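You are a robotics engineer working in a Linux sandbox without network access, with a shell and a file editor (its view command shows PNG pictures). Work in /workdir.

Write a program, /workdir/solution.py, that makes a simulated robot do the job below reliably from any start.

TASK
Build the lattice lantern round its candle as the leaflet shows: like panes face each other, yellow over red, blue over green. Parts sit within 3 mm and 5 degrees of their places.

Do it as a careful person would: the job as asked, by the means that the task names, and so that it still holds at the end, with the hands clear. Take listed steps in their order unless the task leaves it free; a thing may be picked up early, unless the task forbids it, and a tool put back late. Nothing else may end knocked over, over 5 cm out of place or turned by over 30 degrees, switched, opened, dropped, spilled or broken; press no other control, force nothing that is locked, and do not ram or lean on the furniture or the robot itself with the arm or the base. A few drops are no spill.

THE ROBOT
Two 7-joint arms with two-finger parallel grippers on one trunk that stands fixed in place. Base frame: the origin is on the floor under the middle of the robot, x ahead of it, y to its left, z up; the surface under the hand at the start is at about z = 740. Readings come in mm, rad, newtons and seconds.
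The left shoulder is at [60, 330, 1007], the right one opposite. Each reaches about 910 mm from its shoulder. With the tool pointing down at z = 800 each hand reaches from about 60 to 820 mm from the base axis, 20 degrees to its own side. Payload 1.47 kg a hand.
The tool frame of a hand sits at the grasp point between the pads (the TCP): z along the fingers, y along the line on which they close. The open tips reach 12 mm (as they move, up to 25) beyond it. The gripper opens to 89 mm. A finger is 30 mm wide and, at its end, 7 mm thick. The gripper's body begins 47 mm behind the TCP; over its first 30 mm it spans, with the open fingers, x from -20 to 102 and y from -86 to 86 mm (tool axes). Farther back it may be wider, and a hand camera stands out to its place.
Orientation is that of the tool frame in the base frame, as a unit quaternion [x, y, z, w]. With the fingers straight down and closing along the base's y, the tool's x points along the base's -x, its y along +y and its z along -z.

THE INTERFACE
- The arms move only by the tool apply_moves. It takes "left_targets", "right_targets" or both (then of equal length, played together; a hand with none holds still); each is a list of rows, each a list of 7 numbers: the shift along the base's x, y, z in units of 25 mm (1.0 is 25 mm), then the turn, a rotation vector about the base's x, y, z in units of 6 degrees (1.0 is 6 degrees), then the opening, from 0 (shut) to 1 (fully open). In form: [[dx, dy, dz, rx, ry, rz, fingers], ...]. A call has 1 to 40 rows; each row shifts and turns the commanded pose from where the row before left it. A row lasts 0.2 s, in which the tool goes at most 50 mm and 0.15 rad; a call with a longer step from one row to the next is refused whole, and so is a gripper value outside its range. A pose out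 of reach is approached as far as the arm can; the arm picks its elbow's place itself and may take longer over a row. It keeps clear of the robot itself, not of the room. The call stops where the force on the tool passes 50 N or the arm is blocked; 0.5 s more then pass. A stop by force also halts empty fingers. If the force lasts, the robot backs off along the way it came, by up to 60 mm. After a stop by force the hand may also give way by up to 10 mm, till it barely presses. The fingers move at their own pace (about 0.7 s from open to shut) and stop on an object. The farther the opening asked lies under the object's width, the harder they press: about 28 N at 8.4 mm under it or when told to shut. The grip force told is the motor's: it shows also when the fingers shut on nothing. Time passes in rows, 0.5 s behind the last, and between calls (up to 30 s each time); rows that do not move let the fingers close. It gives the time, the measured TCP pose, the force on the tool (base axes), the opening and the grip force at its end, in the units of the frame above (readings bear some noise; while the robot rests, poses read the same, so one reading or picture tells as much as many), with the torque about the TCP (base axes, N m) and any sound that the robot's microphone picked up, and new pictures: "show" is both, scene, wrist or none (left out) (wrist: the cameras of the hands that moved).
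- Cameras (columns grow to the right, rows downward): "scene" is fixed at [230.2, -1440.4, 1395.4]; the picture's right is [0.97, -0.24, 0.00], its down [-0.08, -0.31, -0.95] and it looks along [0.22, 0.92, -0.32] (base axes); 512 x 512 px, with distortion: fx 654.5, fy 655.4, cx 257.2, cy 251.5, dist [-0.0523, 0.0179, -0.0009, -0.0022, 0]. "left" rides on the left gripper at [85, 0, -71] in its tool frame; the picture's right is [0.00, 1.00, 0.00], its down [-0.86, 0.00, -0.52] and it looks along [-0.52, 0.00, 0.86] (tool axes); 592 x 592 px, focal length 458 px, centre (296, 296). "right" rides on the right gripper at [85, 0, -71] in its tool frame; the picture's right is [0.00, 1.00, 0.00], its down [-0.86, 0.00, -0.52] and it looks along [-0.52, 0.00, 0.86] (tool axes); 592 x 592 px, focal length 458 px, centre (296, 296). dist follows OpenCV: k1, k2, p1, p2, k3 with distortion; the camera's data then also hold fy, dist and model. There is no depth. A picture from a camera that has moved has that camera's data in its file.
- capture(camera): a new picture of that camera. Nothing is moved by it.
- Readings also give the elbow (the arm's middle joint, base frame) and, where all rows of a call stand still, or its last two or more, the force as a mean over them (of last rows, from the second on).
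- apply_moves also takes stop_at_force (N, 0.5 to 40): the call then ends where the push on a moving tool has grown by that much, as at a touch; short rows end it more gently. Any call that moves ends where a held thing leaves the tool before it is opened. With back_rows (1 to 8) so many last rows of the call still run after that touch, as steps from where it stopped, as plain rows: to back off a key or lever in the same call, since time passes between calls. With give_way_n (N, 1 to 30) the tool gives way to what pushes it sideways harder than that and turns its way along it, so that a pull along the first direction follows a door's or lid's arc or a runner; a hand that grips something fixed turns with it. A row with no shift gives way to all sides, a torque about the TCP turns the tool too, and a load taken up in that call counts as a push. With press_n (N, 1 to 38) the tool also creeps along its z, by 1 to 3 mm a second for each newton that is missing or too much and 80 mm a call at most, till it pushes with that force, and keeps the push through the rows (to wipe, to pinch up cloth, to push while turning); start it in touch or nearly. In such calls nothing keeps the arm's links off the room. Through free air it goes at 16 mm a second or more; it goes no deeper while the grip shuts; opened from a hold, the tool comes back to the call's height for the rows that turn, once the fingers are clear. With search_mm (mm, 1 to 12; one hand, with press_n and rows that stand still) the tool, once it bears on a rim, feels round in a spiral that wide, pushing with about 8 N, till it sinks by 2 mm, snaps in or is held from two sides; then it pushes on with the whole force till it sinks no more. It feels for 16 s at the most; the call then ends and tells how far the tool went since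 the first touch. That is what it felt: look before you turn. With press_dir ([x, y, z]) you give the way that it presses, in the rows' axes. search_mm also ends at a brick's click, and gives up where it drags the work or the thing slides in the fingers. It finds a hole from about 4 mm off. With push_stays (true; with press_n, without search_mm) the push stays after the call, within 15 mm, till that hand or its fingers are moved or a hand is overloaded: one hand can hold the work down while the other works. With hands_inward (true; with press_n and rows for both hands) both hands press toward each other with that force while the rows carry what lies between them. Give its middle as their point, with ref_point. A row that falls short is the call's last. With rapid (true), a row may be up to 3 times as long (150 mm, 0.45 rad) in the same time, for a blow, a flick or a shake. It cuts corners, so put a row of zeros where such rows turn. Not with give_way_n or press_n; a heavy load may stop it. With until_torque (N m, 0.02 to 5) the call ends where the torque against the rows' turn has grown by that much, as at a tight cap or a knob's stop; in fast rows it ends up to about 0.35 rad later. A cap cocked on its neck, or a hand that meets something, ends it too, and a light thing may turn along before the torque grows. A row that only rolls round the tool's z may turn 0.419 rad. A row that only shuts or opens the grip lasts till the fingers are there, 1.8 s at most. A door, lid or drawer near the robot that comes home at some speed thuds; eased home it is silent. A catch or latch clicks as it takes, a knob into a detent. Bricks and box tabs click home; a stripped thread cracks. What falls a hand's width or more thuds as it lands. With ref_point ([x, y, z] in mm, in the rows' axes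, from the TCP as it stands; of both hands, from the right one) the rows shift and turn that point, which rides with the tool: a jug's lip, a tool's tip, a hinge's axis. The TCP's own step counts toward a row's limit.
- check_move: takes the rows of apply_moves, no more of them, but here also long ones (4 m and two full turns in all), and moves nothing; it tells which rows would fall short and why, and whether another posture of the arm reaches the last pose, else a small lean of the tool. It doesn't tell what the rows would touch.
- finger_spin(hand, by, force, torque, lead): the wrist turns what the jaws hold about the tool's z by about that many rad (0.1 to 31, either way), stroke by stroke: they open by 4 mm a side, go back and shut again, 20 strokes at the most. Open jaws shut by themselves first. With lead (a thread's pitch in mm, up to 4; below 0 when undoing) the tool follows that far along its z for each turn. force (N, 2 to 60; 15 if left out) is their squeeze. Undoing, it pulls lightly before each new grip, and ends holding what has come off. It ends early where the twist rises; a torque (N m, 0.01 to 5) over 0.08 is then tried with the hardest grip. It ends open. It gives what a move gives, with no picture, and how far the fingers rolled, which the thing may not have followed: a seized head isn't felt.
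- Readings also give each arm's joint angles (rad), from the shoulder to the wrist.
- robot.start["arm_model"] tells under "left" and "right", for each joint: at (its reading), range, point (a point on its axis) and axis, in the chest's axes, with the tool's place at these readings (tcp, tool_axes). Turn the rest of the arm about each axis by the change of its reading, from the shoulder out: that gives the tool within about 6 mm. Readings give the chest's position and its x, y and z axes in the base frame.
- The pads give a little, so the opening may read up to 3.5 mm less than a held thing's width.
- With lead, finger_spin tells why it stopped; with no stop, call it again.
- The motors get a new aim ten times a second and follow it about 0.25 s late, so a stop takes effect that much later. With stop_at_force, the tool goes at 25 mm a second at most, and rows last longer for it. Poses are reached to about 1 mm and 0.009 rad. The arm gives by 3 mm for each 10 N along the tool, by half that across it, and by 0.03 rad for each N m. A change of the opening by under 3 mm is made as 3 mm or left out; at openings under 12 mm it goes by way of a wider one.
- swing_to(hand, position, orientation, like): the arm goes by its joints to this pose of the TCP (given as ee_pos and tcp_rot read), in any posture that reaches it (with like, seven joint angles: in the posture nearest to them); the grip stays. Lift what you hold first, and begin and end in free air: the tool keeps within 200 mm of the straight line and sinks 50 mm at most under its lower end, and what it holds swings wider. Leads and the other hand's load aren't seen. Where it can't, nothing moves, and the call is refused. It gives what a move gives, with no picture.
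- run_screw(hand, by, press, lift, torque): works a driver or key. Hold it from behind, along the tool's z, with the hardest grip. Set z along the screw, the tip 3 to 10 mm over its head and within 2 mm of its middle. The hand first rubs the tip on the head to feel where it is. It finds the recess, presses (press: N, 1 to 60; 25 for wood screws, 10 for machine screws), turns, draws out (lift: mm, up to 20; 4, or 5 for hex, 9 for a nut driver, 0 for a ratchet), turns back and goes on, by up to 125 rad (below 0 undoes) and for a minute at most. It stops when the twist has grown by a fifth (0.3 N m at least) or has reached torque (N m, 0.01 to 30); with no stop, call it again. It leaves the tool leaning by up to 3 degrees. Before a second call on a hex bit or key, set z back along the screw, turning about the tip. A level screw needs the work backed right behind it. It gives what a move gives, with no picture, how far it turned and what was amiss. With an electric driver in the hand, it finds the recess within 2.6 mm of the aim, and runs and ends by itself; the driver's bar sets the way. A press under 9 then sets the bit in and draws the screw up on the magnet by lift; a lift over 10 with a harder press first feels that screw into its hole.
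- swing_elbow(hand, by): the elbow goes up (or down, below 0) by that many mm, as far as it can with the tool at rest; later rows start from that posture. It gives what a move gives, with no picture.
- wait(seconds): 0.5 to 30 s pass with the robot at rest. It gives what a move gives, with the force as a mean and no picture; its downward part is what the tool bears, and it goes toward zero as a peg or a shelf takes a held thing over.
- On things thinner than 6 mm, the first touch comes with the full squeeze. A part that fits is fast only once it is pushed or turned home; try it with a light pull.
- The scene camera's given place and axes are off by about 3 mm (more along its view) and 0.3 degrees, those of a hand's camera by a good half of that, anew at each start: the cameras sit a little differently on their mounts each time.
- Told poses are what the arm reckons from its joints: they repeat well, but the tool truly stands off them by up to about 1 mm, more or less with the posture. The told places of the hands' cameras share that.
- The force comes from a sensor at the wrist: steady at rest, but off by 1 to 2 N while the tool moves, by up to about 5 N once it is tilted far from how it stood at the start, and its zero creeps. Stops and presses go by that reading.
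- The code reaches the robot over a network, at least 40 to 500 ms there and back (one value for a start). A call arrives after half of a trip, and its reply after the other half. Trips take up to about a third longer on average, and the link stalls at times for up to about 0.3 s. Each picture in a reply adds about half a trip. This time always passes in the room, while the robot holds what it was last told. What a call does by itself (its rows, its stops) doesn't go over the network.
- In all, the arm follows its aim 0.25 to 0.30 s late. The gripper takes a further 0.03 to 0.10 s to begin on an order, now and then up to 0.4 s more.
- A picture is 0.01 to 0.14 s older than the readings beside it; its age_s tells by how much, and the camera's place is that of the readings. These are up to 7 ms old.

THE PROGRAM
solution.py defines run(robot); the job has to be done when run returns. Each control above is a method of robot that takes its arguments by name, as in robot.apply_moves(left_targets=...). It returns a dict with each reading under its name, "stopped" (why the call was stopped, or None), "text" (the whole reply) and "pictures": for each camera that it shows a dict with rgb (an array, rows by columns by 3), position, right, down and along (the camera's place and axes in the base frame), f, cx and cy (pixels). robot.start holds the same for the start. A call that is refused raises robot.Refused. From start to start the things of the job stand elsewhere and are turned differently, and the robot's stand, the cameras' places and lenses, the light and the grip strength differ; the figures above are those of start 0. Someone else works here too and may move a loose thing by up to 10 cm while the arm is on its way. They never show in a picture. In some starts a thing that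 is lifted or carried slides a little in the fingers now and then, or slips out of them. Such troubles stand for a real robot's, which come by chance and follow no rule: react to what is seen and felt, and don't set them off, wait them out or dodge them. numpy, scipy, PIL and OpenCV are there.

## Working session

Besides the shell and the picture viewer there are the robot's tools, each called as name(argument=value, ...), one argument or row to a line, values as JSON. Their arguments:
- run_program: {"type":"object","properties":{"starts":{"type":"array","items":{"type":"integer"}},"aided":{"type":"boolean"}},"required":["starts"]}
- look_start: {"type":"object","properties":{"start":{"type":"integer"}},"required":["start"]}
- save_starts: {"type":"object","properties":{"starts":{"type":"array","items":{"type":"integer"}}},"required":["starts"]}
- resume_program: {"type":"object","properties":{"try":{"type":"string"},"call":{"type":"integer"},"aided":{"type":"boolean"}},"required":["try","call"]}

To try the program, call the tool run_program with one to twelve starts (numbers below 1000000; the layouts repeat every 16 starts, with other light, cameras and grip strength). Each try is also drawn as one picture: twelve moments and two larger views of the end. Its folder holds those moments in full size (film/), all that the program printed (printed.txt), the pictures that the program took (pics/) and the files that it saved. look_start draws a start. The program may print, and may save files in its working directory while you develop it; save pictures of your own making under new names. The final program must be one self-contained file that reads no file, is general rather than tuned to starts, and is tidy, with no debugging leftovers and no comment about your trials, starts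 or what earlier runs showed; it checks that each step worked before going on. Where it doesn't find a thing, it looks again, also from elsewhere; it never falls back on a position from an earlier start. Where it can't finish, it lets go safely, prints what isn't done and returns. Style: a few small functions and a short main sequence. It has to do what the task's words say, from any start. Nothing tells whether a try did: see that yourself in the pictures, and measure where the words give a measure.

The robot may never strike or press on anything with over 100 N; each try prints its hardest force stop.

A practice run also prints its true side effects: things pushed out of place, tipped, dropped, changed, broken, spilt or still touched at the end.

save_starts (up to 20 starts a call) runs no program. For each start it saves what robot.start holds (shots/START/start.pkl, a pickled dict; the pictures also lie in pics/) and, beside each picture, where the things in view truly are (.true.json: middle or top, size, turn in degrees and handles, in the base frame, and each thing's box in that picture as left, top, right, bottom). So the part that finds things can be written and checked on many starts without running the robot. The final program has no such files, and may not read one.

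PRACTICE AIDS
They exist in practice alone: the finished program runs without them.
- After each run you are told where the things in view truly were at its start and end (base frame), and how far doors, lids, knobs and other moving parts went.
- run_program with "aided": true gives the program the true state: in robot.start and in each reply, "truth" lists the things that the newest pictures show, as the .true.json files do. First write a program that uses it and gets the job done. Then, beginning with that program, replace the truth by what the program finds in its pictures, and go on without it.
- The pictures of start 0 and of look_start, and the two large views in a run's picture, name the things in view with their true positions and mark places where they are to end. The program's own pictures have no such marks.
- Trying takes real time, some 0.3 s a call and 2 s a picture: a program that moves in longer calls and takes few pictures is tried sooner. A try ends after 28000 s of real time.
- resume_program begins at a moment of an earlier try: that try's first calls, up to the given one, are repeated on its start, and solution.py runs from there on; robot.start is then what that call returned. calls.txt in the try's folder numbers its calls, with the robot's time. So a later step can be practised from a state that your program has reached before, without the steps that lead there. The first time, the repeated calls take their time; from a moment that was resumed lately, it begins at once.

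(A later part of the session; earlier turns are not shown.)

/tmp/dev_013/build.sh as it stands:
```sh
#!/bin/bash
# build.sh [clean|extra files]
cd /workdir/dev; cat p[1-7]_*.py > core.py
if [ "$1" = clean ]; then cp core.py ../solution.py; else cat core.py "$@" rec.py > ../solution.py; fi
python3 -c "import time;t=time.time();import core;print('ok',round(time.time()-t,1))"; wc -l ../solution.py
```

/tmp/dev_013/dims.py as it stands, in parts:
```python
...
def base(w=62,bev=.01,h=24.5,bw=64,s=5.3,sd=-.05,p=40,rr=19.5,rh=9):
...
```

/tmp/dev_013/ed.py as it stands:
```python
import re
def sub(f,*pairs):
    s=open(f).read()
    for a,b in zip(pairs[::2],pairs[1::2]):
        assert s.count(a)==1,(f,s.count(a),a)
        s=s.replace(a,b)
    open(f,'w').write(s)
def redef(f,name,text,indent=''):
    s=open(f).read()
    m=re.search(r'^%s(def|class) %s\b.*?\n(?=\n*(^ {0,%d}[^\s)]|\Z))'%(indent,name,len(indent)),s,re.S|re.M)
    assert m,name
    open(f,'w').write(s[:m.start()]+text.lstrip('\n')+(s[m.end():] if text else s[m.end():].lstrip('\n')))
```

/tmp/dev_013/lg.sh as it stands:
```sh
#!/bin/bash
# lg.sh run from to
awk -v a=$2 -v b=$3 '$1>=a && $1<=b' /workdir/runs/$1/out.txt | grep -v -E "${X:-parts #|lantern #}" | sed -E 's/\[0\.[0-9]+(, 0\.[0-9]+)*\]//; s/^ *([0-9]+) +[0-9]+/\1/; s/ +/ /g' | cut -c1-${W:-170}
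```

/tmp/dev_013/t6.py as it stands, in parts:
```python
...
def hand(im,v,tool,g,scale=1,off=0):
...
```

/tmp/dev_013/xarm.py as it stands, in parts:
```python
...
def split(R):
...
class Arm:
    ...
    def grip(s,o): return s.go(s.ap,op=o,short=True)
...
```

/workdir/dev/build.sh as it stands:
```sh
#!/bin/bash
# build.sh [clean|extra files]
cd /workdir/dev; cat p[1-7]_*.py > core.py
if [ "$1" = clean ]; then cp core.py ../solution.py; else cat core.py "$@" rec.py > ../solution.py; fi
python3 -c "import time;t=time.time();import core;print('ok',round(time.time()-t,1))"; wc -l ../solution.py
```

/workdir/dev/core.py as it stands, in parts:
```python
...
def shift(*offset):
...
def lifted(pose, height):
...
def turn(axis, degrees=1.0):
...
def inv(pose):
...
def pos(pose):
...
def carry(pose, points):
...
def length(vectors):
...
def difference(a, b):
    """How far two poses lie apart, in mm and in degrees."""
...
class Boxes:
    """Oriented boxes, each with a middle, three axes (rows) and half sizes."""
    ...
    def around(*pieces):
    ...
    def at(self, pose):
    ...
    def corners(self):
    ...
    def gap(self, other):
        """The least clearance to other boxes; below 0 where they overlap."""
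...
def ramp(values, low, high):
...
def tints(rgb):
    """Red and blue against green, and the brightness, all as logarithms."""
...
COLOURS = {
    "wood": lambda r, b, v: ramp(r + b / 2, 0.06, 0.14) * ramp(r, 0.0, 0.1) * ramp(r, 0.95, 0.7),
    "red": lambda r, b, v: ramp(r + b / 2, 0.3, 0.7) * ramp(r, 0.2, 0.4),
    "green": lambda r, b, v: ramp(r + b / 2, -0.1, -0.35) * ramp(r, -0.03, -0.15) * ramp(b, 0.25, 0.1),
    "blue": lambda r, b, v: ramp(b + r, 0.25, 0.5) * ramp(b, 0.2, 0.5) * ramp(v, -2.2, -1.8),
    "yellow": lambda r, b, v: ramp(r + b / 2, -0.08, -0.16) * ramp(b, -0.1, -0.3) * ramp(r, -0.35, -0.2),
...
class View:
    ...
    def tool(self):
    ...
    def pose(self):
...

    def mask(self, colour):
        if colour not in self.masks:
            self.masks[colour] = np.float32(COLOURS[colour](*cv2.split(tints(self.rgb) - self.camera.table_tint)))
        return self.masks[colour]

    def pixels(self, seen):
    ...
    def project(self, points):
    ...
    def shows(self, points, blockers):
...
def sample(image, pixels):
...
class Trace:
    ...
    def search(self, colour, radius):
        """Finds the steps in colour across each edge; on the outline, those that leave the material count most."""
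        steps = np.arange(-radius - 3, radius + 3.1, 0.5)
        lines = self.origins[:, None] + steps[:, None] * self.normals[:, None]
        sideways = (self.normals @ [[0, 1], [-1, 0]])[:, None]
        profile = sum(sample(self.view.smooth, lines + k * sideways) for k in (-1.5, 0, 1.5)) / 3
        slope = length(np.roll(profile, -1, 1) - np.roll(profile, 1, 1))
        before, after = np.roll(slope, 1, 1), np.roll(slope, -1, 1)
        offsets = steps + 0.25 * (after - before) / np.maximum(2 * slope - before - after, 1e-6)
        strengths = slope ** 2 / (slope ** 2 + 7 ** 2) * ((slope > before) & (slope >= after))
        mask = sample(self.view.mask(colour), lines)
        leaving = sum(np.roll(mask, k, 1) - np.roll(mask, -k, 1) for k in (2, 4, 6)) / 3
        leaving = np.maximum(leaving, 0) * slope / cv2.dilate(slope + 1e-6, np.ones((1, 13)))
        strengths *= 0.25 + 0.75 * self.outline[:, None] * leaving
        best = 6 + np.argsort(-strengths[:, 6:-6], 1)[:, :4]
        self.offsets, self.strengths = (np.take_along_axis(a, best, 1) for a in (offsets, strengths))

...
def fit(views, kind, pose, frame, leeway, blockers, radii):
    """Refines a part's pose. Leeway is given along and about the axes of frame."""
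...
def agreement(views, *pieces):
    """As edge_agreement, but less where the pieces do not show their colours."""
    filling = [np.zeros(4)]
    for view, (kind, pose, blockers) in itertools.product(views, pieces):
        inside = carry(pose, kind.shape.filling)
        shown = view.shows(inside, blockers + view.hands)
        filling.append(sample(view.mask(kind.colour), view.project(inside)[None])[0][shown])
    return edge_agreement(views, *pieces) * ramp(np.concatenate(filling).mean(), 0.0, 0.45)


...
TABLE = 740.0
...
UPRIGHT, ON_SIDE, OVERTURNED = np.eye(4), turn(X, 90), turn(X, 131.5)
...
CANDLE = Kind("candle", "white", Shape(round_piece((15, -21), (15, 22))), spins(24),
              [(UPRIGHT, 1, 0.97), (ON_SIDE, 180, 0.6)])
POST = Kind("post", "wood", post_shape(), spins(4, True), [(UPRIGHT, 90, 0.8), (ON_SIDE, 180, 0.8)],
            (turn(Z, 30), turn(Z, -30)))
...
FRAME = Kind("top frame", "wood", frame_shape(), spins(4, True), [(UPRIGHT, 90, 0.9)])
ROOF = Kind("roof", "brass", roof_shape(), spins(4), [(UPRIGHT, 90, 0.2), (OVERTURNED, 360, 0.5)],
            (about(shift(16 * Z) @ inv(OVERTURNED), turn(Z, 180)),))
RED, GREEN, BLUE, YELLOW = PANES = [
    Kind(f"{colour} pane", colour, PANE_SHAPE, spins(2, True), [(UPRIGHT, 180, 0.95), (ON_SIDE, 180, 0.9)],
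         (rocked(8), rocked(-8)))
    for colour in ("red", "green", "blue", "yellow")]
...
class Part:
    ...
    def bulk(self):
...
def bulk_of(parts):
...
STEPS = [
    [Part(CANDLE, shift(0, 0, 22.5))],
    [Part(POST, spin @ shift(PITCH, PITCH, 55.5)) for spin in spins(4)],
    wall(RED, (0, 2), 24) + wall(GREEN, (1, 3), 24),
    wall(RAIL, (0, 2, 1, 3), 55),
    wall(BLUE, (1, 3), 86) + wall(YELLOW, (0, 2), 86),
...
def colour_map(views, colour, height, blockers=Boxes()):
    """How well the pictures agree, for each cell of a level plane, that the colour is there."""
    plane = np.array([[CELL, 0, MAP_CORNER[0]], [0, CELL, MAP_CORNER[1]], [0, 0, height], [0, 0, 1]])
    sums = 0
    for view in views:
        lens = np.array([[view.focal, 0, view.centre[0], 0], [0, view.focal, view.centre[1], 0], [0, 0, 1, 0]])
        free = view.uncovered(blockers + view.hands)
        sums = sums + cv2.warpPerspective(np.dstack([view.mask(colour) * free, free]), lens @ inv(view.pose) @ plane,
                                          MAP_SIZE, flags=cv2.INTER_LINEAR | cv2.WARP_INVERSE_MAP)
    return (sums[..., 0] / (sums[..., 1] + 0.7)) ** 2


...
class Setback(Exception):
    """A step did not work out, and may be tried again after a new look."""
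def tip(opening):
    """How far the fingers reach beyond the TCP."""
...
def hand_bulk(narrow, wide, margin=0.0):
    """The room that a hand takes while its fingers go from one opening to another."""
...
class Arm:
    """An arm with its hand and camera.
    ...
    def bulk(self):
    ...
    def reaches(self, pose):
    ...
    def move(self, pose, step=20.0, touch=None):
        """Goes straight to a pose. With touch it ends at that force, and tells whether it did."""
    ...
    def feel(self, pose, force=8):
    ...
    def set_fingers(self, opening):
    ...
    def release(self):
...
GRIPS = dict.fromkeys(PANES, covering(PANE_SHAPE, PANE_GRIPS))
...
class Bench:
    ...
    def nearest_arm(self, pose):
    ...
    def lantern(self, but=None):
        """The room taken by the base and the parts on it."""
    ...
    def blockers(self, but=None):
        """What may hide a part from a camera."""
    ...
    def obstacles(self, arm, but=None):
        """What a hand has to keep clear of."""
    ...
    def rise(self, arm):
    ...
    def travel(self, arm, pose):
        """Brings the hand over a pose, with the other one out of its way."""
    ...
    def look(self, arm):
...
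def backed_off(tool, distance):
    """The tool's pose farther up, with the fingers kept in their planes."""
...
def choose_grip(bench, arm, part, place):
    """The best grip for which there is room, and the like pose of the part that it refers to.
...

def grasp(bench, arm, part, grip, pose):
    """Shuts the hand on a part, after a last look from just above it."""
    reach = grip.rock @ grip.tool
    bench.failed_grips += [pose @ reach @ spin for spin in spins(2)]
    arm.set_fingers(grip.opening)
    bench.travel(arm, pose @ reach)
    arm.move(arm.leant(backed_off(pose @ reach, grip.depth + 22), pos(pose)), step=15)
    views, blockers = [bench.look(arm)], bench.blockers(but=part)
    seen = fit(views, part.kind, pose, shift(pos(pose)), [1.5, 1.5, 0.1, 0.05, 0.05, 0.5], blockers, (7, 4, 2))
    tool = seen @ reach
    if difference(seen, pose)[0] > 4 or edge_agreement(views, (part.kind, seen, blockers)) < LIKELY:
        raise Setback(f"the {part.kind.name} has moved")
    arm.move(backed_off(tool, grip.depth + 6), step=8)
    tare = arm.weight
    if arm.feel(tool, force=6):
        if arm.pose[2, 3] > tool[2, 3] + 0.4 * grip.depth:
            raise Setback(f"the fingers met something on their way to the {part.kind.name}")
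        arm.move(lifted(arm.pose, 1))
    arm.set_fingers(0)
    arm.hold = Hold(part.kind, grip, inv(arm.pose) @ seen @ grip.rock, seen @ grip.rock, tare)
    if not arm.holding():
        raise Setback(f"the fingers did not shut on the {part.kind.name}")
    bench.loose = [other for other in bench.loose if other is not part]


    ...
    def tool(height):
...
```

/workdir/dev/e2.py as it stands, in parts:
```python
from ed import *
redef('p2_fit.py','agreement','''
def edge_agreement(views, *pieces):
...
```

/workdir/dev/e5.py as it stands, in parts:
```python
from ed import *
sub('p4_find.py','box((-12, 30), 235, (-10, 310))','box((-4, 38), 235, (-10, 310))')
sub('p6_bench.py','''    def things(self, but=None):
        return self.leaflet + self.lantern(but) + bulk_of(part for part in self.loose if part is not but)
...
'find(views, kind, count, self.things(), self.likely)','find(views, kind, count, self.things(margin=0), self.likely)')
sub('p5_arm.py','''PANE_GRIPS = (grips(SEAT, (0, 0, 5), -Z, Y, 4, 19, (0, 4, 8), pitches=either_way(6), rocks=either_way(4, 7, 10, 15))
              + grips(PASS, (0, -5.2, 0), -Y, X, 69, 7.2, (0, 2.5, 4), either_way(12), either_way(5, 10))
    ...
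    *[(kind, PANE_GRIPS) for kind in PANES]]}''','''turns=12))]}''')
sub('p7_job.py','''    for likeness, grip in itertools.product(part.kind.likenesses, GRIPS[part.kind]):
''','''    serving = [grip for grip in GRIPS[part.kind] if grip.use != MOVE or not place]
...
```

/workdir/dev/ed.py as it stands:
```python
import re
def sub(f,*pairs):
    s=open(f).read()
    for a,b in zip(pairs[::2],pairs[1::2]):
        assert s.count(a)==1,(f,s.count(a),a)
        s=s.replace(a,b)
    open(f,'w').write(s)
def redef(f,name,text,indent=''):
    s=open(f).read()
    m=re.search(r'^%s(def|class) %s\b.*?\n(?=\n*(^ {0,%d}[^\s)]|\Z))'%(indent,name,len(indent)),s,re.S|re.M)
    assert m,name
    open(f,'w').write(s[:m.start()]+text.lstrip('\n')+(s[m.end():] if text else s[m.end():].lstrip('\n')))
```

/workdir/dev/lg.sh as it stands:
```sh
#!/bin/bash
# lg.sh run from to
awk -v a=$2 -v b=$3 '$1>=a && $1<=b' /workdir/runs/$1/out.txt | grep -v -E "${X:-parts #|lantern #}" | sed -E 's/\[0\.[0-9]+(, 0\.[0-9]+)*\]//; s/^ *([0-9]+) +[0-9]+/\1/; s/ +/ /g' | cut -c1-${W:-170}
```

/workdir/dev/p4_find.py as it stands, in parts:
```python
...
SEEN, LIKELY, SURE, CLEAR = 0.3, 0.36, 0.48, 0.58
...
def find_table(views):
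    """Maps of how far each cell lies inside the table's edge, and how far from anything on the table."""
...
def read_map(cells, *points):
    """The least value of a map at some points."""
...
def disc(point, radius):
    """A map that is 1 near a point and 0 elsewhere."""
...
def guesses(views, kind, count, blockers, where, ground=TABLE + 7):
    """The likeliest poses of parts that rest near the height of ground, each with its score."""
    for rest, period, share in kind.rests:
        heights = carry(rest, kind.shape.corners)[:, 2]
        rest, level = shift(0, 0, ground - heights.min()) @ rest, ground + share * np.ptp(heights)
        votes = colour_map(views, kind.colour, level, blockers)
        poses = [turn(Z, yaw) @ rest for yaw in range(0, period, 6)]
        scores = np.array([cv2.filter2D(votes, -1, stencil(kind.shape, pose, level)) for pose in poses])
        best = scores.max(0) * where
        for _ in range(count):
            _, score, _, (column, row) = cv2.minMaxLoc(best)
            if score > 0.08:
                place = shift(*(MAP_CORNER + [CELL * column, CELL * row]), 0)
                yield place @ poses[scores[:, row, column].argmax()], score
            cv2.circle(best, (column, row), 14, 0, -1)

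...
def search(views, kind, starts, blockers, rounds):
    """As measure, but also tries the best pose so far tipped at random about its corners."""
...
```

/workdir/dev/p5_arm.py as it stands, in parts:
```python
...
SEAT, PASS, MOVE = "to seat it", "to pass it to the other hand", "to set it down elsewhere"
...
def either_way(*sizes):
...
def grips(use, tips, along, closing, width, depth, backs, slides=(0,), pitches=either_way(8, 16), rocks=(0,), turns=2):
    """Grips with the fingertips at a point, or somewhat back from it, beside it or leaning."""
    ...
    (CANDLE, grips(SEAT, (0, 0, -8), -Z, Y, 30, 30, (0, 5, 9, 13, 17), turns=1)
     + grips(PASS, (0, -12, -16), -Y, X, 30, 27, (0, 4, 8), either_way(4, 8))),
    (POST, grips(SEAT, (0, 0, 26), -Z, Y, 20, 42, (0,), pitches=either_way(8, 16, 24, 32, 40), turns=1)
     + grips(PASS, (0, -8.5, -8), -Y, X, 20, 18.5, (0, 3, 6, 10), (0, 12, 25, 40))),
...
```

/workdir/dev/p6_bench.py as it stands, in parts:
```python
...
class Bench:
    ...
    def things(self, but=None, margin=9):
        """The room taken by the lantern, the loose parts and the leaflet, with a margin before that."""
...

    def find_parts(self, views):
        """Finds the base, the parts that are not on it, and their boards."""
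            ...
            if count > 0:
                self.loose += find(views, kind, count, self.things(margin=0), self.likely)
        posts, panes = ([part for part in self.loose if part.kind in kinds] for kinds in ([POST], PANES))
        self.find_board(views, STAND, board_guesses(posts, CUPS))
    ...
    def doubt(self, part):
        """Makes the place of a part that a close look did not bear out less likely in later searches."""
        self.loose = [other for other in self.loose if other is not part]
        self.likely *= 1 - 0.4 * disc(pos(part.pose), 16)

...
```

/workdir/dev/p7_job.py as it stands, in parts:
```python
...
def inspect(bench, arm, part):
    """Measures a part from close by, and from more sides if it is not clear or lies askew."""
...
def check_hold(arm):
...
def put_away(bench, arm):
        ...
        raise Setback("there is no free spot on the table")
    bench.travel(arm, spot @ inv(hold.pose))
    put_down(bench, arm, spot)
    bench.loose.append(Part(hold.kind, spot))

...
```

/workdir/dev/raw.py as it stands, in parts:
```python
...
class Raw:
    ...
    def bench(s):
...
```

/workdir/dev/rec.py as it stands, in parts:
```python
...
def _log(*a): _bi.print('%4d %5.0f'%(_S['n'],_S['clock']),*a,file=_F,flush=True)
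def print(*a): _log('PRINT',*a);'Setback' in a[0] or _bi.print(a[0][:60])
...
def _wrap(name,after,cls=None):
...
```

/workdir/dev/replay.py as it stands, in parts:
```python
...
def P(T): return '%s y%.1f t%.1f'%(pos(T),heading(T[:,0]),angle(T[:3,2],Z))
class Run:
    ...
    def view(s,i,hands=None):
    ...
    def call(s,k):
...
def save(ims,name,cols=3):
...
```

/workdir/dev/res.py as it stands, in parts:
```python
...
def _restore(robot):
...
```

View /workdir/dev/o.png

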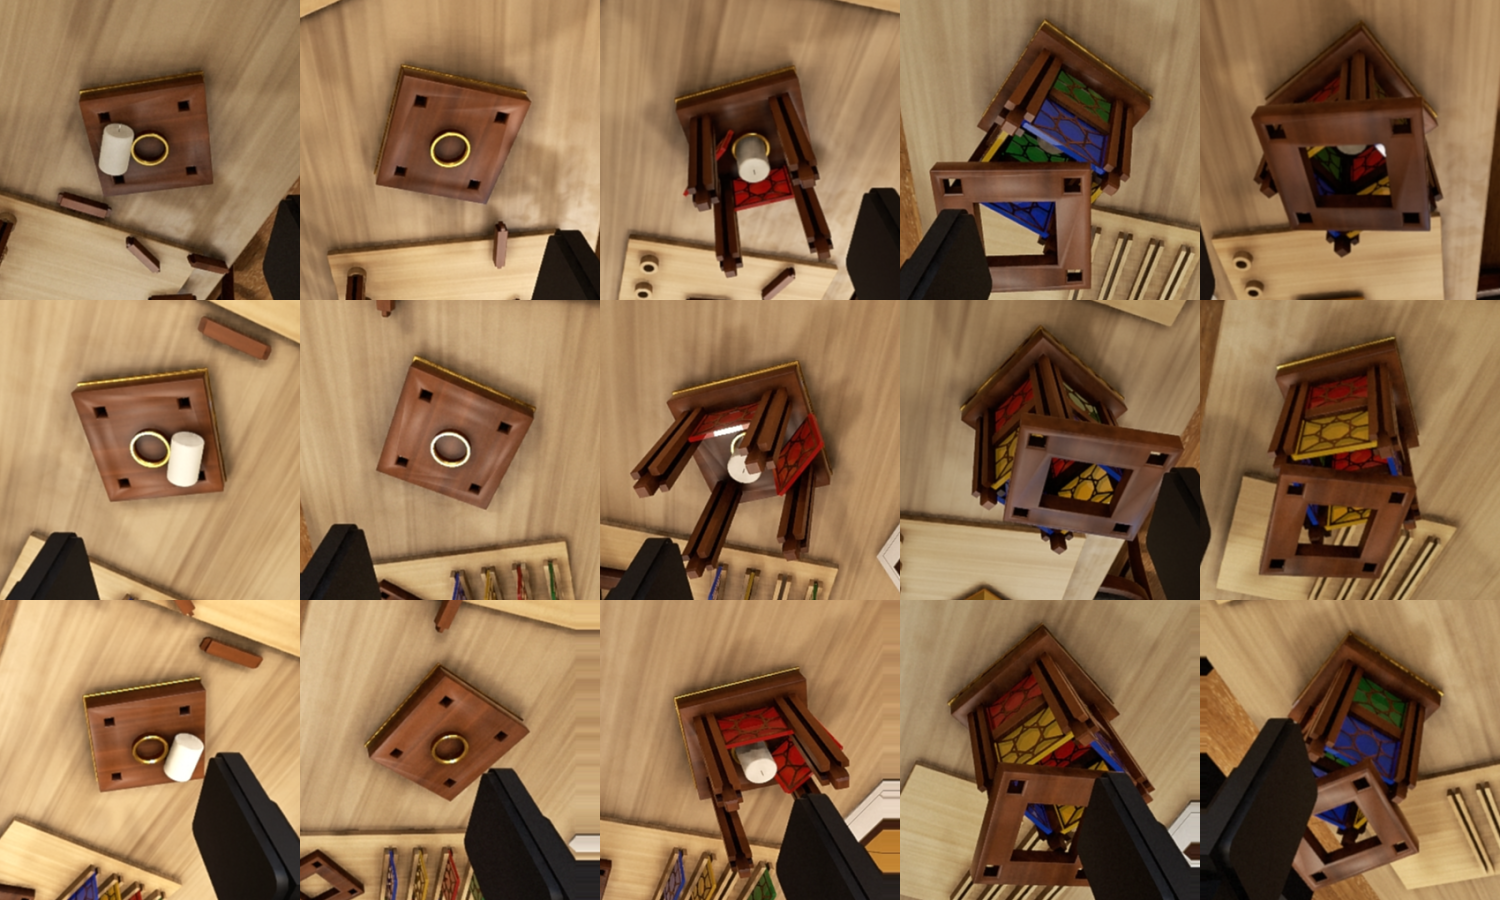

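```bash
cd /workdir/dev
python3 - <<'E'
from ed import *
sub('p2_fit.py','''    def mask(self, colour):
        if colour not in self.masks:
            self.masks[colour] = np.float32(COLOURS[colour](*cv2.split(tints(self.rgb) - self.camera.table_tint)))
''','''    def mask(self, colour):
        """How much each pixel looks like a material, from 0 to 255."""
        if colour not in self.masks:
            self.masks[colour] = np.uint8(255 * COLOURS[colour](*cv2.split(tints(self.rgb) - self.camera.table_tint)))
''','mask = sample(self.view.mask(colour), lines)','mask = sample(self.view.mask(colour), lines) / 255',
'view.project(inside)[None])[0][shown])','view.project(inside)[None])[0][shown] / 255)')
sub('p4_find.py','return (sums[..., 0] / (sums[..., 1] + 0.7)) ** 2','return (sums[..., 0] / 255 / (sums[..., 1] + 0.7)) ** 2')
sub('p7_job.py','''    if arm.feel(tool, force=6):
        if arm.pose[2, 3] > tool[2, 3] + 0.4 * grip.depth:
            raise Setback(f"the fingers met something on their way to the {part.kind.name}")
        arm.move(lifted(arm.pose, 1))
    arm.set_fingers(0)
''','''    if not reach_down(arm, tool, grip):
        raise Setback(f"the fingers met something on their way to the {part.kind.name}")
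    arm.set_fingers(max(0, grip.width - 14))
''','''def grasp(''','''def reach_down(arm, tool, grip):
    """Lowers the open fingers round a part, and tells whether they got there.

    For a shallow grip they feel for the ground, and draw back by as much as they advance in shutting.
    """
    if grip.depth < 5:
        advance = tip(grip.width) - tip(grip.opening) - 0.4
        arm.feel(lifted(tool @ shift(advance * Z), -4), force=4)
        arm.move(arm.pose @ shift(-advance * Z))
    elif arm.feel(tool, force=6):
        arm.move(lifted(arm.pose, 1))
    return arm.pose[2, 3] < tool[2, 3] + 1 + 0.4 * grip.depth


def grasp(''')
E
bash build.sh clean; grep -n "\.mask(" core.py; python3 t33.py
cat > t35.py <<'E'
from replay import *
r=Run('025_start63');b,a=r.call(63);p=min((p for p in b.loose if p.kind is RED),key=lambda p:difference(p.pose,a[4])[0]);p.pose=a[4];print(P(inv(b.base.pose)@p.pose),(inv(b.base.pose)@p.pose)[:3,:3].round(2).tolist())
for arm in b.arms:
  ob=dict(lantern=b.lantern(),leaf=b.leaflet.at(shift(-9*X)),all=b.obstacles(arm,but=p));res=[]
  for l,g in itertools.product(p.kind.likenesses,GRIPS[RED]):
    T=p.pose@l@g.rock@g.tool
    if T[2,2]<-.55 and g.rock[2,2]==1:
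        h=hand_bulk(g.width,g.opening,1);gp={k:round(min(h.at(backed_off(T,z)).gap(o) for z in(0,35,90)),1) for k,o in ob.items()}
        res.append((gp['lantern'],gp['leaf'],gp['all'],round(T[2,2],2),arm.reaches(lifted(T,g.depth+12)),round(g.cost),g.width,g.depth))
  print(arm.side,arm is b.nearest_arm(p.pose));[print(np.array(x,float).tolist()) for x in sorted(res,reverse=True)[:6]]
r=Run('025_start58');b,(v,)=r.call(7);save([cv2.resize(w.rgb,(250,250),interpolation=cv2.INTER_AREA) for w in v],'o.png',6)
E
python3 t35.py
```

```text
ok 1.4
1650 ../solution.py
347:        mask = sample(self.view.mask(colour), lines) / 255
420:        filling.append(sample(view.mask(kind.colour), view.project(inside)[None])[0][shown] / 255)
564:        sums = sums + cv2.warpPerspective(np.dstack([view.mask(colour) * free, free]), lens @ inv(view.pose) @ plane,
88
349 30.63965940475464
[43.7 -7.  23. ] y39.6 t16.8 [[0.77, -0.61, 0.18], [0.64, 0.74, -0.23], [0.01, 0.29, 0.96]]
left True
[14.8, 49.7, 14.8, -0.62, 0.0, 120.0, 4.0, 6.0]
[14.8, 49.7, 14.8, -0.62, 0.0, 120.0, 4.0, 6.0]
[14.8, 49.7, 14.8, -0.62, 0.0, 120.0, 4.0, 6.0]
[14.8, 49.7, 14.8, -0.62, 0.0, 120.0, 4.0, 6.0]
[12.6, 54.2, 12.6, -0.62, 0.0, 80.0, 4.0, 16.0]
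[12.6, 54.2, 12.6, -0.62, 0.0, 80.0, 4.0, 16.0]
right False
[14.8, 49.7, 14.8, -0.62, 0.0, 120.0, 4.0, 6.0]
[14.8, 49.7, 14.8, -0.62, 0.0, 120.0, 4.0, 6.0]
[14.8, 49.7, 14.8, -0.62, 0.0, 120.0, 4.0, 6.0]
[14.8, 49.7, 14.8, -0.62, 0.0, 120.0, 4.0, 6.0]
[12.6, 54.2, 12.6, -0.62, 0.0, 80.0, 4.0, 16.0]
[12.6, 54.2, 12.6, -0.62, 0.0, 80.0, 4.0, 16.0]
```

View /workdir/dev/o.png

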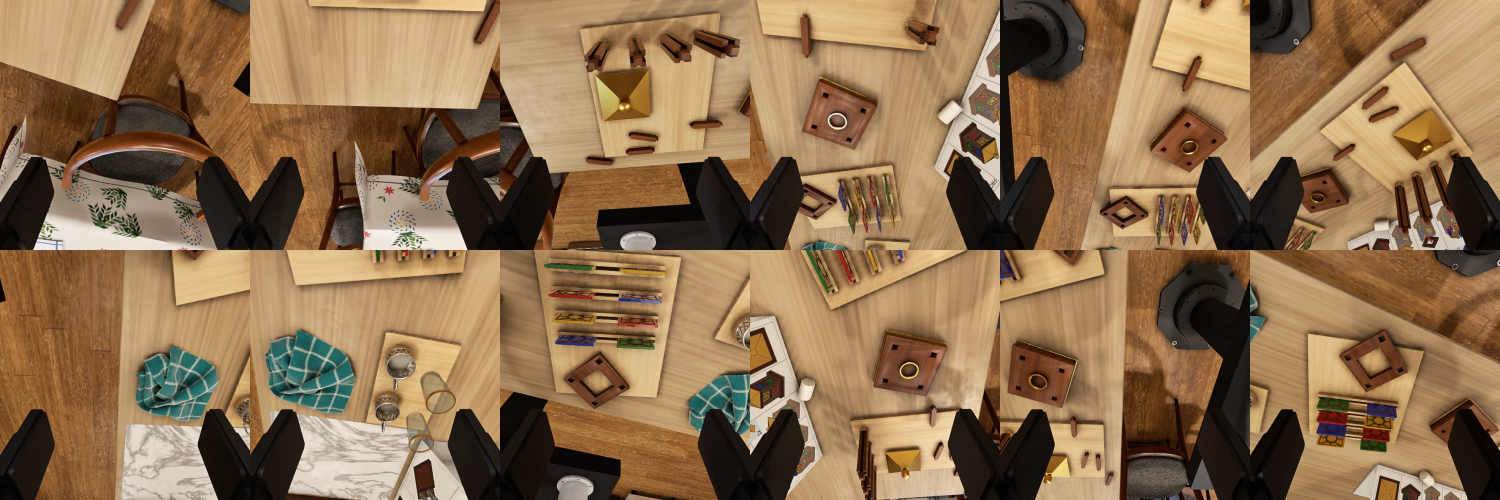

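```bash
cd /workdir/dev; python3 - <<'E'
from ed import *
sub('p4_find.py','for yaw in range(0, period, 6)]','for yaw in range(0, period, max(6, period // 30))]')
redef('p4_find.py','find','''
def clearest(views, kind, count, candidates, blockers, rounds):
    """Up to so many parts near the candidate poses that take no other thing's room, each with its score."""
    results, scores = [], {}
    for guess, likelihood in candidates:
        near = [view for view in views if view.shows(carry(guess, kind.shape.filling), view.hands).mean() > 0.4]
        results.append((*search(near, kind, [guess], blockers, rounds), likelihood))
    for pose, score, _ in sorted(results, key=lambda result: -result[1] * result[2] ** 0.4):
        part, others = Part(kind, pose), blockers + bulk_of(scores)
        if (score > SEEN and len(scores) < count and part.bulk.gap(others) > (-9 if score > CLEAR else -3)
                and Boxes.around(pos(pose)[None]).gap(others) > 0.5):
            scores[part] = score
    return scores


def find(views, kind, count, blockers, where, ground=TABLE + 7, long_shots=()):
    """Up to so many parts of a kind, the clearest first. If too few are clear, it searches harder and wider."""
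    scores = clearest(views, kind, count, guesses(views, kind, count + 2, blockers, where, ground), blockers, 0)
    if sum(score > SURE for score in scores.values()) < count:
        candidates = [*guesses(views, kind, count + 4, blockers, where, ground), *long_shots]
        scores = clearest(views, kind, count, candidates, blockers, 4)
    return list(scores)
''')
sub('p6_bench.py','''                self.loose += find(views, kind, count, self.things(margin=0), self.likely)
''','''                self.loose += find(views, kind, count, self.things(margin=0), self.likely,
                                   long_shots=self.guesses_on_lantern(views, kind))
''','''    def find_parts(self''','''    def guesses_on_lantern(self, views, kind):
        """The likeliest poses of a part that has fallen onto the base or onto the parts on it."""
        where, top = self.likely * disc(pos(self.base.pose), 65), self.lantern().corners()[..., 2].max()
        for ground in np.arange(self.base.pose[2, 3], top + 15, 59):
            yield from guesses(views, kind, 2, Boxes(), where, ground)

    def find_parts(self''')
E
bash build.sh clean; python3 t33.py
cat > t36.py <<'E'
from replay import *
import time
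o=core.search;L=[]
def s(*a):
    r=o(*a);L.append((a[2][0],r,a[4]));return r
core.search=s
for d,n,K in(('025_start51',200,CANDLE),('025_start58',140,CANDLE),('025_start59',1000,FRAME),('025_start61',870,FRAME)):
    r=Run(d);b0,(v0,)=r.call(0);lk=ramp(find_table(v0)[0],-50,40)
    for k in [k for k,c in enumerate(r.calls) if c[0]=='parts' and c[1]>n][:4]:
        b,(v,)=r.call(k);b.likely=lk;b.loose=[p for p in b.loose if p.kind in(FRAME,ROOF,POST) and p.kind is not K];L.clear();t=time.time()
        g=find(v,K,1,b.things(margin=0),b.likely,long_shots=b.guesses_on_lantern(v,K))
        print(d[-2:],[P(p.pose) for p in g],'%.0fs'%(time.time()-t),[(np.int32(pos(r[0])).tolist(),round(float(r[1]),2),n) for s,r,n in sorted(L,key=lambda l:-l[1][1])[:3]])
E
python3 t36.py
```

```text
ok 1.3
1662 ../solution.py
88
299 29.660927295684814
51 ['[ 723.  -660.8  763. ] y41.6 t90.0'] 1s [([722, -660, 762], 0.51, 0), ([739, -555, 771], 0.4, 0), ([738, -550, 762], 0.36, 0)]
51 ['[ 730.7 -546.9  757.3] y81.7 t90.0'] 1s [([730, -546, 757], 0.49, 0), ([632, 20, 769], 0.46, 0), ([728, -536, 775], 0.45, 0)]
51 ['[ 723.2 -659.6  764.9] y45.5 t90.0'] 1s [([723, -659, 764], 0.57, 0), ([730, -544, 761], 0.48, 0), ([726, -648, 768], 0.46, 0)]
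58 ['[ 733.2 -543.6  760.7] y86.9 t90.0'] 1s [([835, 32, 756], 0.61, 0), ([733, -543, 760], 0.51, 0), ([731, -534, 773], 0.48, 0)]
58 ['[ 741.1 -542.1  759.8] y3.4 t90.0'] 1s [([835, 32, 756], 0.62, 0), ([741, -542, 759], 0.48, 0), ([899, 267, 762], 0.47, 0)]
58 ['[ 736.1 -545.9  755.7] y88.6 t90.0'] 1s [([835, 32, 755], 0.6, 0), ([736, -545, 755], 0.48, 0), ([732, -533, 775], 0.45, 0)]
58 ['[ 734.1 -536.5  778. ] y-2.6 t20.5'] 6s [([878, 260, 770], 0.61, 4), ([835, 32, 755], 0.59, 4), ([727, -653, 770], 0.53, 4)]
59 ['[582.3 -17.3 897.8] y4.9 t10.1'] 7s [([582, -17, 897], 0.7, 4), ([578, 6, 771], 0.49, 4), ([595, -3, 761], 0.44, 4)]
59 ['[582.2 -17.  898.2] y4.9 t10.0'] 8s [([582, -17, 898], 0.72, 4), ([591, -3, 757], 0.54, 4), ([576, 4, 760], 0.46, 4)]
59 ['[582.5 -16.9 898. ] y5.0 t10.1'] 8s [([582, -16, 898], 0.71, 4), ([582, -16, 898], 0.71, 4), ([591, -3, 755], 0.5, 4)]
59 ['[582.4 -17.3 897.9] y4.9 t10.2'] 10s [([582, -17, 897], 0.71, 4), ([582, -17, 897], 0.67, 4), ([598, 20, 757], 0.47, 4)]
61 ['[462.7 -49.3 896.5] y3.3 t10.3'] 7s [([462, -49, 896], 0.67, 4), ([462, -49, 896], 0.67, 4), ([465, -8, 755], 0.5, 4)]
61 ['[462.4 -48.8 896.4] y3.4 t10.3'] 5s [([462, -48, 896], 0.69, 4), ([462, -36, 763], 0.49, 4), ([458, -15, 835], 0.38, 4)]
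61 ['[462.7 -48.8 896.6] y3.4 t10.1'] 8s [([462, -48, 896], 0.65, 4), ([466, -38, 762], 0.4, 4), ([453, 4, 814], 0.37, 4)]
61 ['[462.9 -49.  896.6] y3.5 t10.2'] 10s [([462, -48, 896], 0.67, 4), ([466, -37, 770], 0.38, 4), ([475, -26, 761], 0.38, 4)]
```

```bash
cd /workdir/dev; python3 - <<'E'
from ed import *
sub('p4_find.py','''    if sum(score > SURE for score in scores.values()) < count:''','''    if sum(score > SURE and read_map(where, pos(part.pose)) > 0.5 for part, score in scores.items()) < count:''')
sub('p6_bench.py','1 - 0.4 * disc(pos(part.pose), 16)','1 - 0.65 * disc(pos(part.pose), 25)')
E
bash build.sh clean
cat > t36.py <<'E'
from replay import *
for d,n,true in(('025_start51',200,None),('025_start58',140,(835,32,756))):
    r=Run(d);b0,(v0,)=r.call(0);lk=ramp(find_table(v0)[0],-50,40)
    for k in ([k for k,c in enumerate(r.calls) if c[0]=='parts' and c[1]>n]*3)[:8]:
        b,(v,)=r.call(k);b.likely=lk;b.loose=[p for p in b.loose if p.kind is not CANDLE]
        p,=find(v,CANDLE,1,b.things(margin=0),b.likely,long_shots=b.guesses_on_lantern(v,CANDLE))
        print(d[-2:],P(p.pose))
        if length(pos(p.pose)-(true or pos(b.base.pose)))<50:
            b.loose.append(p)
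            for f in (UPRIGHT,turn(Y,180)):
                p.pose=p.pose@f;print([(a.side,(lambda c:c and (round(c[0].cost),P(c[1]@c[0].tool)))(choose_grip(b,a,p,STEPS[0][0]))) for a in b.arms],p.bulk.gap(b.leaflet))
            break
        b.doubt(p)
E
python3 t36.py
```

```text
ok 1.2
1662 ../solution.py
51 [ 723.  -660.8  763. ] y41.6 t90.0
51 [ 730.7 -546.9  757.3] y81.7 t90.0
51 [634.2   8.1 783.7] y11.5 t90.0
[('left', (16, '[631.   23.7 804.3] y-78.5 t180.0')), ('right', (16, '[631.   23.7 804.3] y-78.5 t180.0'))] 199.90777425137526
[('left', (16, '[637.3  -7.6 804.3] y101.5 t180.0')), ('right', (16, '[637.3  -7.6 804.3] y101.5 t180.0'))] 199.79401118413193
58 [ 733.2 -543.6  760.7] y86.9 t90.0
58 [830.6  23.1 768.1] y-1.0 t0.0
[('left', None), ('right', None)] 3.404020653641755
[('left', None), ('right', None)] 2.8741020240671915
```

```bash
cd /workdir/dev; python3 - <<'E'
from ed import *
sub('p5_arm.py','''(0, 4, 8), either_way(4, 8))),''','''(0, 4, 8), either_way(4, 8))
     + grips(MOVE, (0, 4, 0.5), -Y, Z, 43.5, 11, (0,), either_way(4, 8), either_way(8))),''')
E
bash build.sh clean
cat > t37.py <<'E'
from replay import *
r=Run('025_start58');b,(v,)=r.call(7);b.loose=[p for p in b.loose if p.kind is not CANDLE]
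p=Part(CANDLE,search(v,CANDLE,[shift(835,32,755)@turn(Z,y)@ON_SIDE for y in(-20,0,20)],b.blockers(),2)[0]);b.loose.append(p);print(P(p.pose),sum(g.use==MOVE for g in GRIPS[CANDLE]))
for pl in(STEPS[0][0],None): print([(a.side,(lambda c:c and (round(c[0].cost),c[0].use,P(c[1]@c[0].tool)))(choose_grip(b,a,p,pl))) for a in b.arms],p.bulk.gap(b.leaflet))
E
python3 t37.py
cat >> rec.py <<'E'
_wrap('reach_down',lambda r,a,T,g:(g.depth<5 or not r) and _log(' reach',r,pos(a.pose)-pos(T)))
E
python3 resume.py 025_start49 406; bash build.sh res.py
```

```text
ok 1.2
1663 ../solution.py
[835.2  32.3 756.4] y-29.1 t90.0 30
[('left', None), ('right', None)] -9.359627372991707
[('left', (16, 'to set it down elsewhere', '[813.6  43.8 776.3] y-29.1 t142.0')), ('right', None)] -9.359627372991707
ok 1.1
1776 ../solution.py
```

resume_program(
  try="025_start49",
  call=406,
)

```text
start 49: the program ran to its end; ended at 1326 s after 202 calls; force stops 0; side effects: none; picture: runs/026_start49/film.png
truly, at the start (base frame, mm): lantern base middle [613.0, 154.0, 758.0], turned -47.0 degrees; grooved post middle [609.0, 503.0, 818.0], turned -89.0 degrees; grooved post middle [610.0, 447.0, 818.0], turned -89.0 degrees; grooved post middle [611.0, 391.0, 818.0], turned -89.0 degrees; grooved post middle [612.0, 335.0, 818.0], turned -89.0 degrees; red pane middle [568.0, -213.0, 774.0], turned -86.0 degrees; yellow pane middle [561.0, -103.0, 774.0], turned -86.0 degrees; cross rail middle [354.0, 525.0, 757.0], turned 124.0 degrees; green pane middle [641.0, -98.0, 774.0], turned -86.0 degrees; blue pane middle [608.0, -210.0, 774.0], turned -86.0 degrees; cross rail middle [667.0, 355.0, 746.0], turned -89.0 degrees; red pane middle [601.0, -100.0, 774.0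], turned -86.0 degrees; yellow pane middle [648.0, -207.0, 774.0], turned -86.0 degrees; cross rail middle [439.0, 384.0, 757.0], turned 19.0 degrees; green pane middle [528.0, -215.0, 774.0], turned -86.0 degrees; blue pane middle [521.0, -106.0, 774.0], turned -86.0 degrees
truly, at the end (base frame, mm): lantern base middle [542.0, 81.0, 758.0], turned -47.0 degrees; grooved post middle [486.0, 83.0, 823.0], turned -137.0 degrees; grooved post middle [544.0, 138.0, 823.0], turned -137.0 degrees; grooved post middle [599.0, 80.0, 823.0], turned -137.0 degrees; grooved post middle [541.0, 25.0, 823.0], turned -138.0 degrees; red pane middle [570.0, 52.0, 792.0], turned -136.0 degrees; yellow pane middle [561.0, -103.0, 774.0], turned -86.0 degrees; cross rail middle [354.0, 525.0, 757.0], turned 124.0 degrees; green pane middle [514.0, 54.0, 792.0], turned -47.0 degrees; blue pane middle [608.0, -210.0, 774.0], turned -86.0 degrees; cross rail middle [667.0, 355.0, 746.0], turned -89.0 degrees; red pane middle [515.0, 112.0, 792.0], turned -137.0 degrees; yellow pane middle [648.0, -207.0, 774.0], turned -86.0 degrees; cross rail middle [439.0, 384.0, 757.0], turned 19.0 degrees; green pane middle [572.0, 109.0, 792.0], turned 133.0 degrees; blue pane middle [521.0, -106.0, 774.0], turned -86.0 degrees
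```

```bash
cd /workdir/dev; X="parts #|lantern #|  swing" bash lg.sh 026_start49 0 400;  bash build.sh clean
```

```text
38 ===== green pane [40. -0. 24.]
48 measure #1 green pane [463.7 10. 742.3] y129.5 t90.0 d0.2 s0.66 
48 pane [463.7 10. 742.3] y129.5 t90.0 rack [ 582.2 -156.9 740. ] y3.8 t0.0
53 last look #2 [465.1 11. 742.3] y-50.3 t90.0 s0.65 
56 reach True [ 0. 0. -4.]
57 grasped left op 68.9 cost 36 depth 3.2 use pass lean 0 roll 78
59 weight 0.2 green pane
59 offer [450. 150. 950.] -2.5
74 measure #3 green pane [450.4 130.2 952.2] y-0.2 t0.0 d6.5 s0.61 
74 pane [450.4 130.2 952.2] y-0.2 t0.0 rack [ 582.2 -156.9 740. ] y3.8 t0.0
79 last look #4 [450. 130.7 952.2] y-0.0 t0.0 s0.57 
82 ! apply r [448.6 130.5 980.5] F [0.8 0.5 0. ] op 4.1 ['stopped in row 1 (left hand): the held thing left the tool; the commanded pose is now the measured one']
82 PRINT Setback: the right arm stopped short (stopped in row 1 (left hand): the held thing left the tool; the commanded pose is now the measured one).
87 ! apply l [468.8 10.6 762.2] F [ 0.1 -0.5 1.3] op 54.8 []
87 feel True above goal 13.9
90 put down [465.1 11. 742.3] y-50.3 t90.0
111 ! apply r [ 362.6 -400.2 1075.9] F [0.2 0.1 0.4] op 88.8 ['heard: thud']
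130 ===== green pane [40. -0. 24.]
139 measure #6 green pane [ 339.8 -397.7 742.2] y89.9 t90.0 d0.7 s0.60 
139 pane [ 339.8 -397.7 742.2] y89.9 t90.0 rack [ 581.9 -156.4 740. ] y3.8 t0.0
144 last look #7 [ 338.8 -397.4 742.2] y89.9 t90.0 s0.45 
146 ! apply r [ 341.7 -397.5 754.9] F [ 0.1 -0.2 1.9] op 82.1 []
146 feel True above goal 3.5
147 reach True [ 0.1 0.1 -0.5]
148 grasped right op 68.9 cost 36 depth 3.2 use pass lean 0 roll 167
150 weight 0.3 green pane
150 offer [450. 0. 930.] -2.5
165 measure #8 green pane [449.9 17.4 930.9] y-179.7 t0.0 d1.1 s0.59 
165 pane [449.9 17.4 930.9] y-179.7 t0.0 rack [ 581.9 -156.4 740. ] y3.8 t0.0
170 last look #9 [449.9 17.2 930.9] y-179.7 t0.0 s0.60 
173 grasped left op 4.1 cost 0 depth 19.0 use seat lean 0 roll 219
181 held #10 [-0.2 -0.1 -0.8] [-0. -0.2 0.1] s0.67 
185 held #12 [-0.1 -0.1 0.2] [0. 0. 0.1] s0.76 
187 ! apply l [514. 54. 821.4] F [ 0.3 -0.3 0.4] op 4.1 []
187 feel True above goal -0.1
189 ===== check
202 place #15 red pane [-0.1 0.1 0. ] 0.3
202 ok 0.73
202 place #16 red pane [-0.2 0.3 -0.1] 0.0
202 ok 0.69
202 place #17 green pane [0.3 0.3 0.3] 0.1
202 ok 0.8
202 place #18 green pane [0.4 0.4 0.2] 0.0
202 ok 0.76
202 cpu 50.5501405
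ok 1.5
1663 ../solution.py
```

```bash
cd /workdir/dev; python3 - <<'E'
from ed import *
sub('p7_job.py','''shift(advance * Z), -4), force=4)''','''shift(advance * Z), -8), force=4)''',
'''    arm.set_fingers(max(0, grip.width - 14))
''','''    with suppress(Setback):  # The call stops if the fingers draw the part out of the other hand.
        arm.set_fingers(max(0, grip.width - 14))
''','''    bench.travel(arm, spot @ inv(hold.pose))
''','''    bench.travel(arm, spot @ inv(hold.pose))
    check_hold(arm)
''')
E
cat > creep.py <<'E'
_sf=Arm.set_fingers;_U=[14]
def _f(s,o): _sf(s,69-_U[0] if o==55 else o)
Arm.set_fingers=_f
def run(robot):
    b=_restore(robot);place=[p for s in STEPS for p in s if p not in b.seated][0]
    part=[p for p in b.loose if p.kind is GREEN][0]
    for side,u in((0,14),(0,3),(1,14),(1,3),(0,3),(0,14)):
        arm=b.arms[side];_U[0]=u;b.failed_grips=[]
        try:
            inspect(b,arm,part);c=choose_grip(b,arm,part,place);grasp(b,arm,part,*c);s=arm.pose;arm.move(lifted(s,12),step=6);out=[]
            for k in range(5):
                v=b.look(arm);T=v.tool@arm.hold.pose;T=fit([v],GREEN,T,v.tool@shift(18*Z),[.1,.5,3,.3,2,.3],Boxes(),(6,4,2))
                d=robot.wait(seconds=12);out.append((round(float(pos(inv(v.tool)@T)[2]),1),arm.opening,d[arm.side+'_grasp_force']))
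            _log('CREEP',side,u,out);arm.move(lifted(s,1),step=4)
        except Setback as e: _log('CREEP',side,u,e)
        if arm.hold: arm.release()
        b.rise(arm)
E
bash build.sh res.py creep.py
```

```text
ok 1.4
1795 ../solution.py
```

resume_program(
  try="025_start49",
  call=406,
)

```text
start 49: the program ran to its end; ended at 1237 s after 124 calls; force stops 0; side effects: none; picture: runs/027_start49/film.png
truly, at the start (base frame, mm): lantern base middle [613.0, 154.0, 758.0], turned -47.0 degrees; grooved post middle [609.0, 503.0, 818.0], turned -89.0 degrees; grooved post middle [610.0, 447.0, 818.0], turned -89.0 degrees; grooved post middle [611.0, 391.0, 818.0], turned -89.0 degrees; grooved post middle [612.0, 335.0, 818.0], turned -89.0 degrees; red pane middle [568.0, -213.0, 774.0], turned -86.0 degrees; yellow pane middle [561.0, -103.0, 774.0], turned -86.0 degrees; cross rail middle [354.0, 525.0, 757.0], turned 124.0 degrees; green pane middle [641.0, -98.0, 774.0], turned -86.0 degrees; blue pane middle [608.0, -210.0, 774.0], turned -86.0 degrees; cross rail middle [667.0, 355.0, 746.0], turned -89.0 degrees; red pane middle [601.0, -100.0, 774.0], turned -86.0 degrees; yellow pane middle [648.0, -207.0, 774.0], turned -86.0 degrees; cross rail middle [439.0, 384.0, 757.0], turned 19.0 degrees; green pane middle [528.0, -215.0, 774.0], turned -86.0 degrees; blue pane middle [521.0, -106.0, 774.0], turned -86.0 degrees
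truly, at the end (base frame, mm): lantern base middle [542.0, 81.0, 758.0], turned -47.0 degrees; grooved post middle [485.0, 83.0, 823.0], turned -137.0 degrees; grooved post middle [544.0, 138.0, 823.0], turned -137.0 degrees; grooved post middle [599.0, 80.0, 823.0], turned -137.0 degrees; grooved post middle [540.0, 25.0, 823.0], turned -138.0 degrees; red pane middle [570.0, 52.0, 792.0], turned -136.0 degrees; yellow pane middle [561.0, -103.0, 774.0], turned -86.0 degrees; cross rail middle [354.0, 525.0, 757.0], turned 124.0 degrees; green pane middle [466.0, 9.0, 742.0], turned -51.0 degrees; blue pane middle [608.0, -210.0, 774.0], turned -86.0 degrees; cross rail middle [667.0, 355.0, 746.0], turned -89.0 degrees; red pane middle [515.0, 112.0, 792.0], turned -137.0 degrees; yellow pane middle [648.0, -207.0, 774.0], turned -86.0 degrees; cross rail middle [439.0, 384.0, 757.0], turned 19.0 degrees; green pane middle [572.0, 109.0, 792.0], turned 133.0 degrees; blue pane middle [521.0, -106.0, 774.0], turned -86.0 degrees

TypeError: Value after * must be an iterable, not NoneType
```

```bash
cd /workdir/dev; grep -E "CREEP|reach|  !|Error" ../runs/027_start49/out.txt | cut -c1-170;  bash build.sh clean
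```

```text
  55  1007   ! apply l [468.3  11.  755. ] F [ 0.  -0.2  0.2] op 82.1 []
  56  1008  reach True [ 0.4  0.3 -1.8]
  73  1086 CREEP 0 14 [(16.6, 68.9, 19.9), (16.6, 68.9, 19.9), (16.6, 68.9, 20.5), (16.6, 68.9, 19.8), (16.6, 68.9, 20.1)]
  93  1126   ! apply l [468.7  10.2 755.2] F [ 0.4 -0.1  0.3] op 82.1 []
  94  1127  reach True [ 0.6  0.  -1.2]
 111  1209 CREEP 0 3 [(16.8, 68.9, 4.6), (16.8, 68.9, 4.8), (16.8, 68.9, 4.7), (16.8, 68.9, 4.8), (16.8, 68.9, 5.4)]
TypeError: Value after * must be an iterable, not NoneType
ok 2.0
1665 ../solution.py
```

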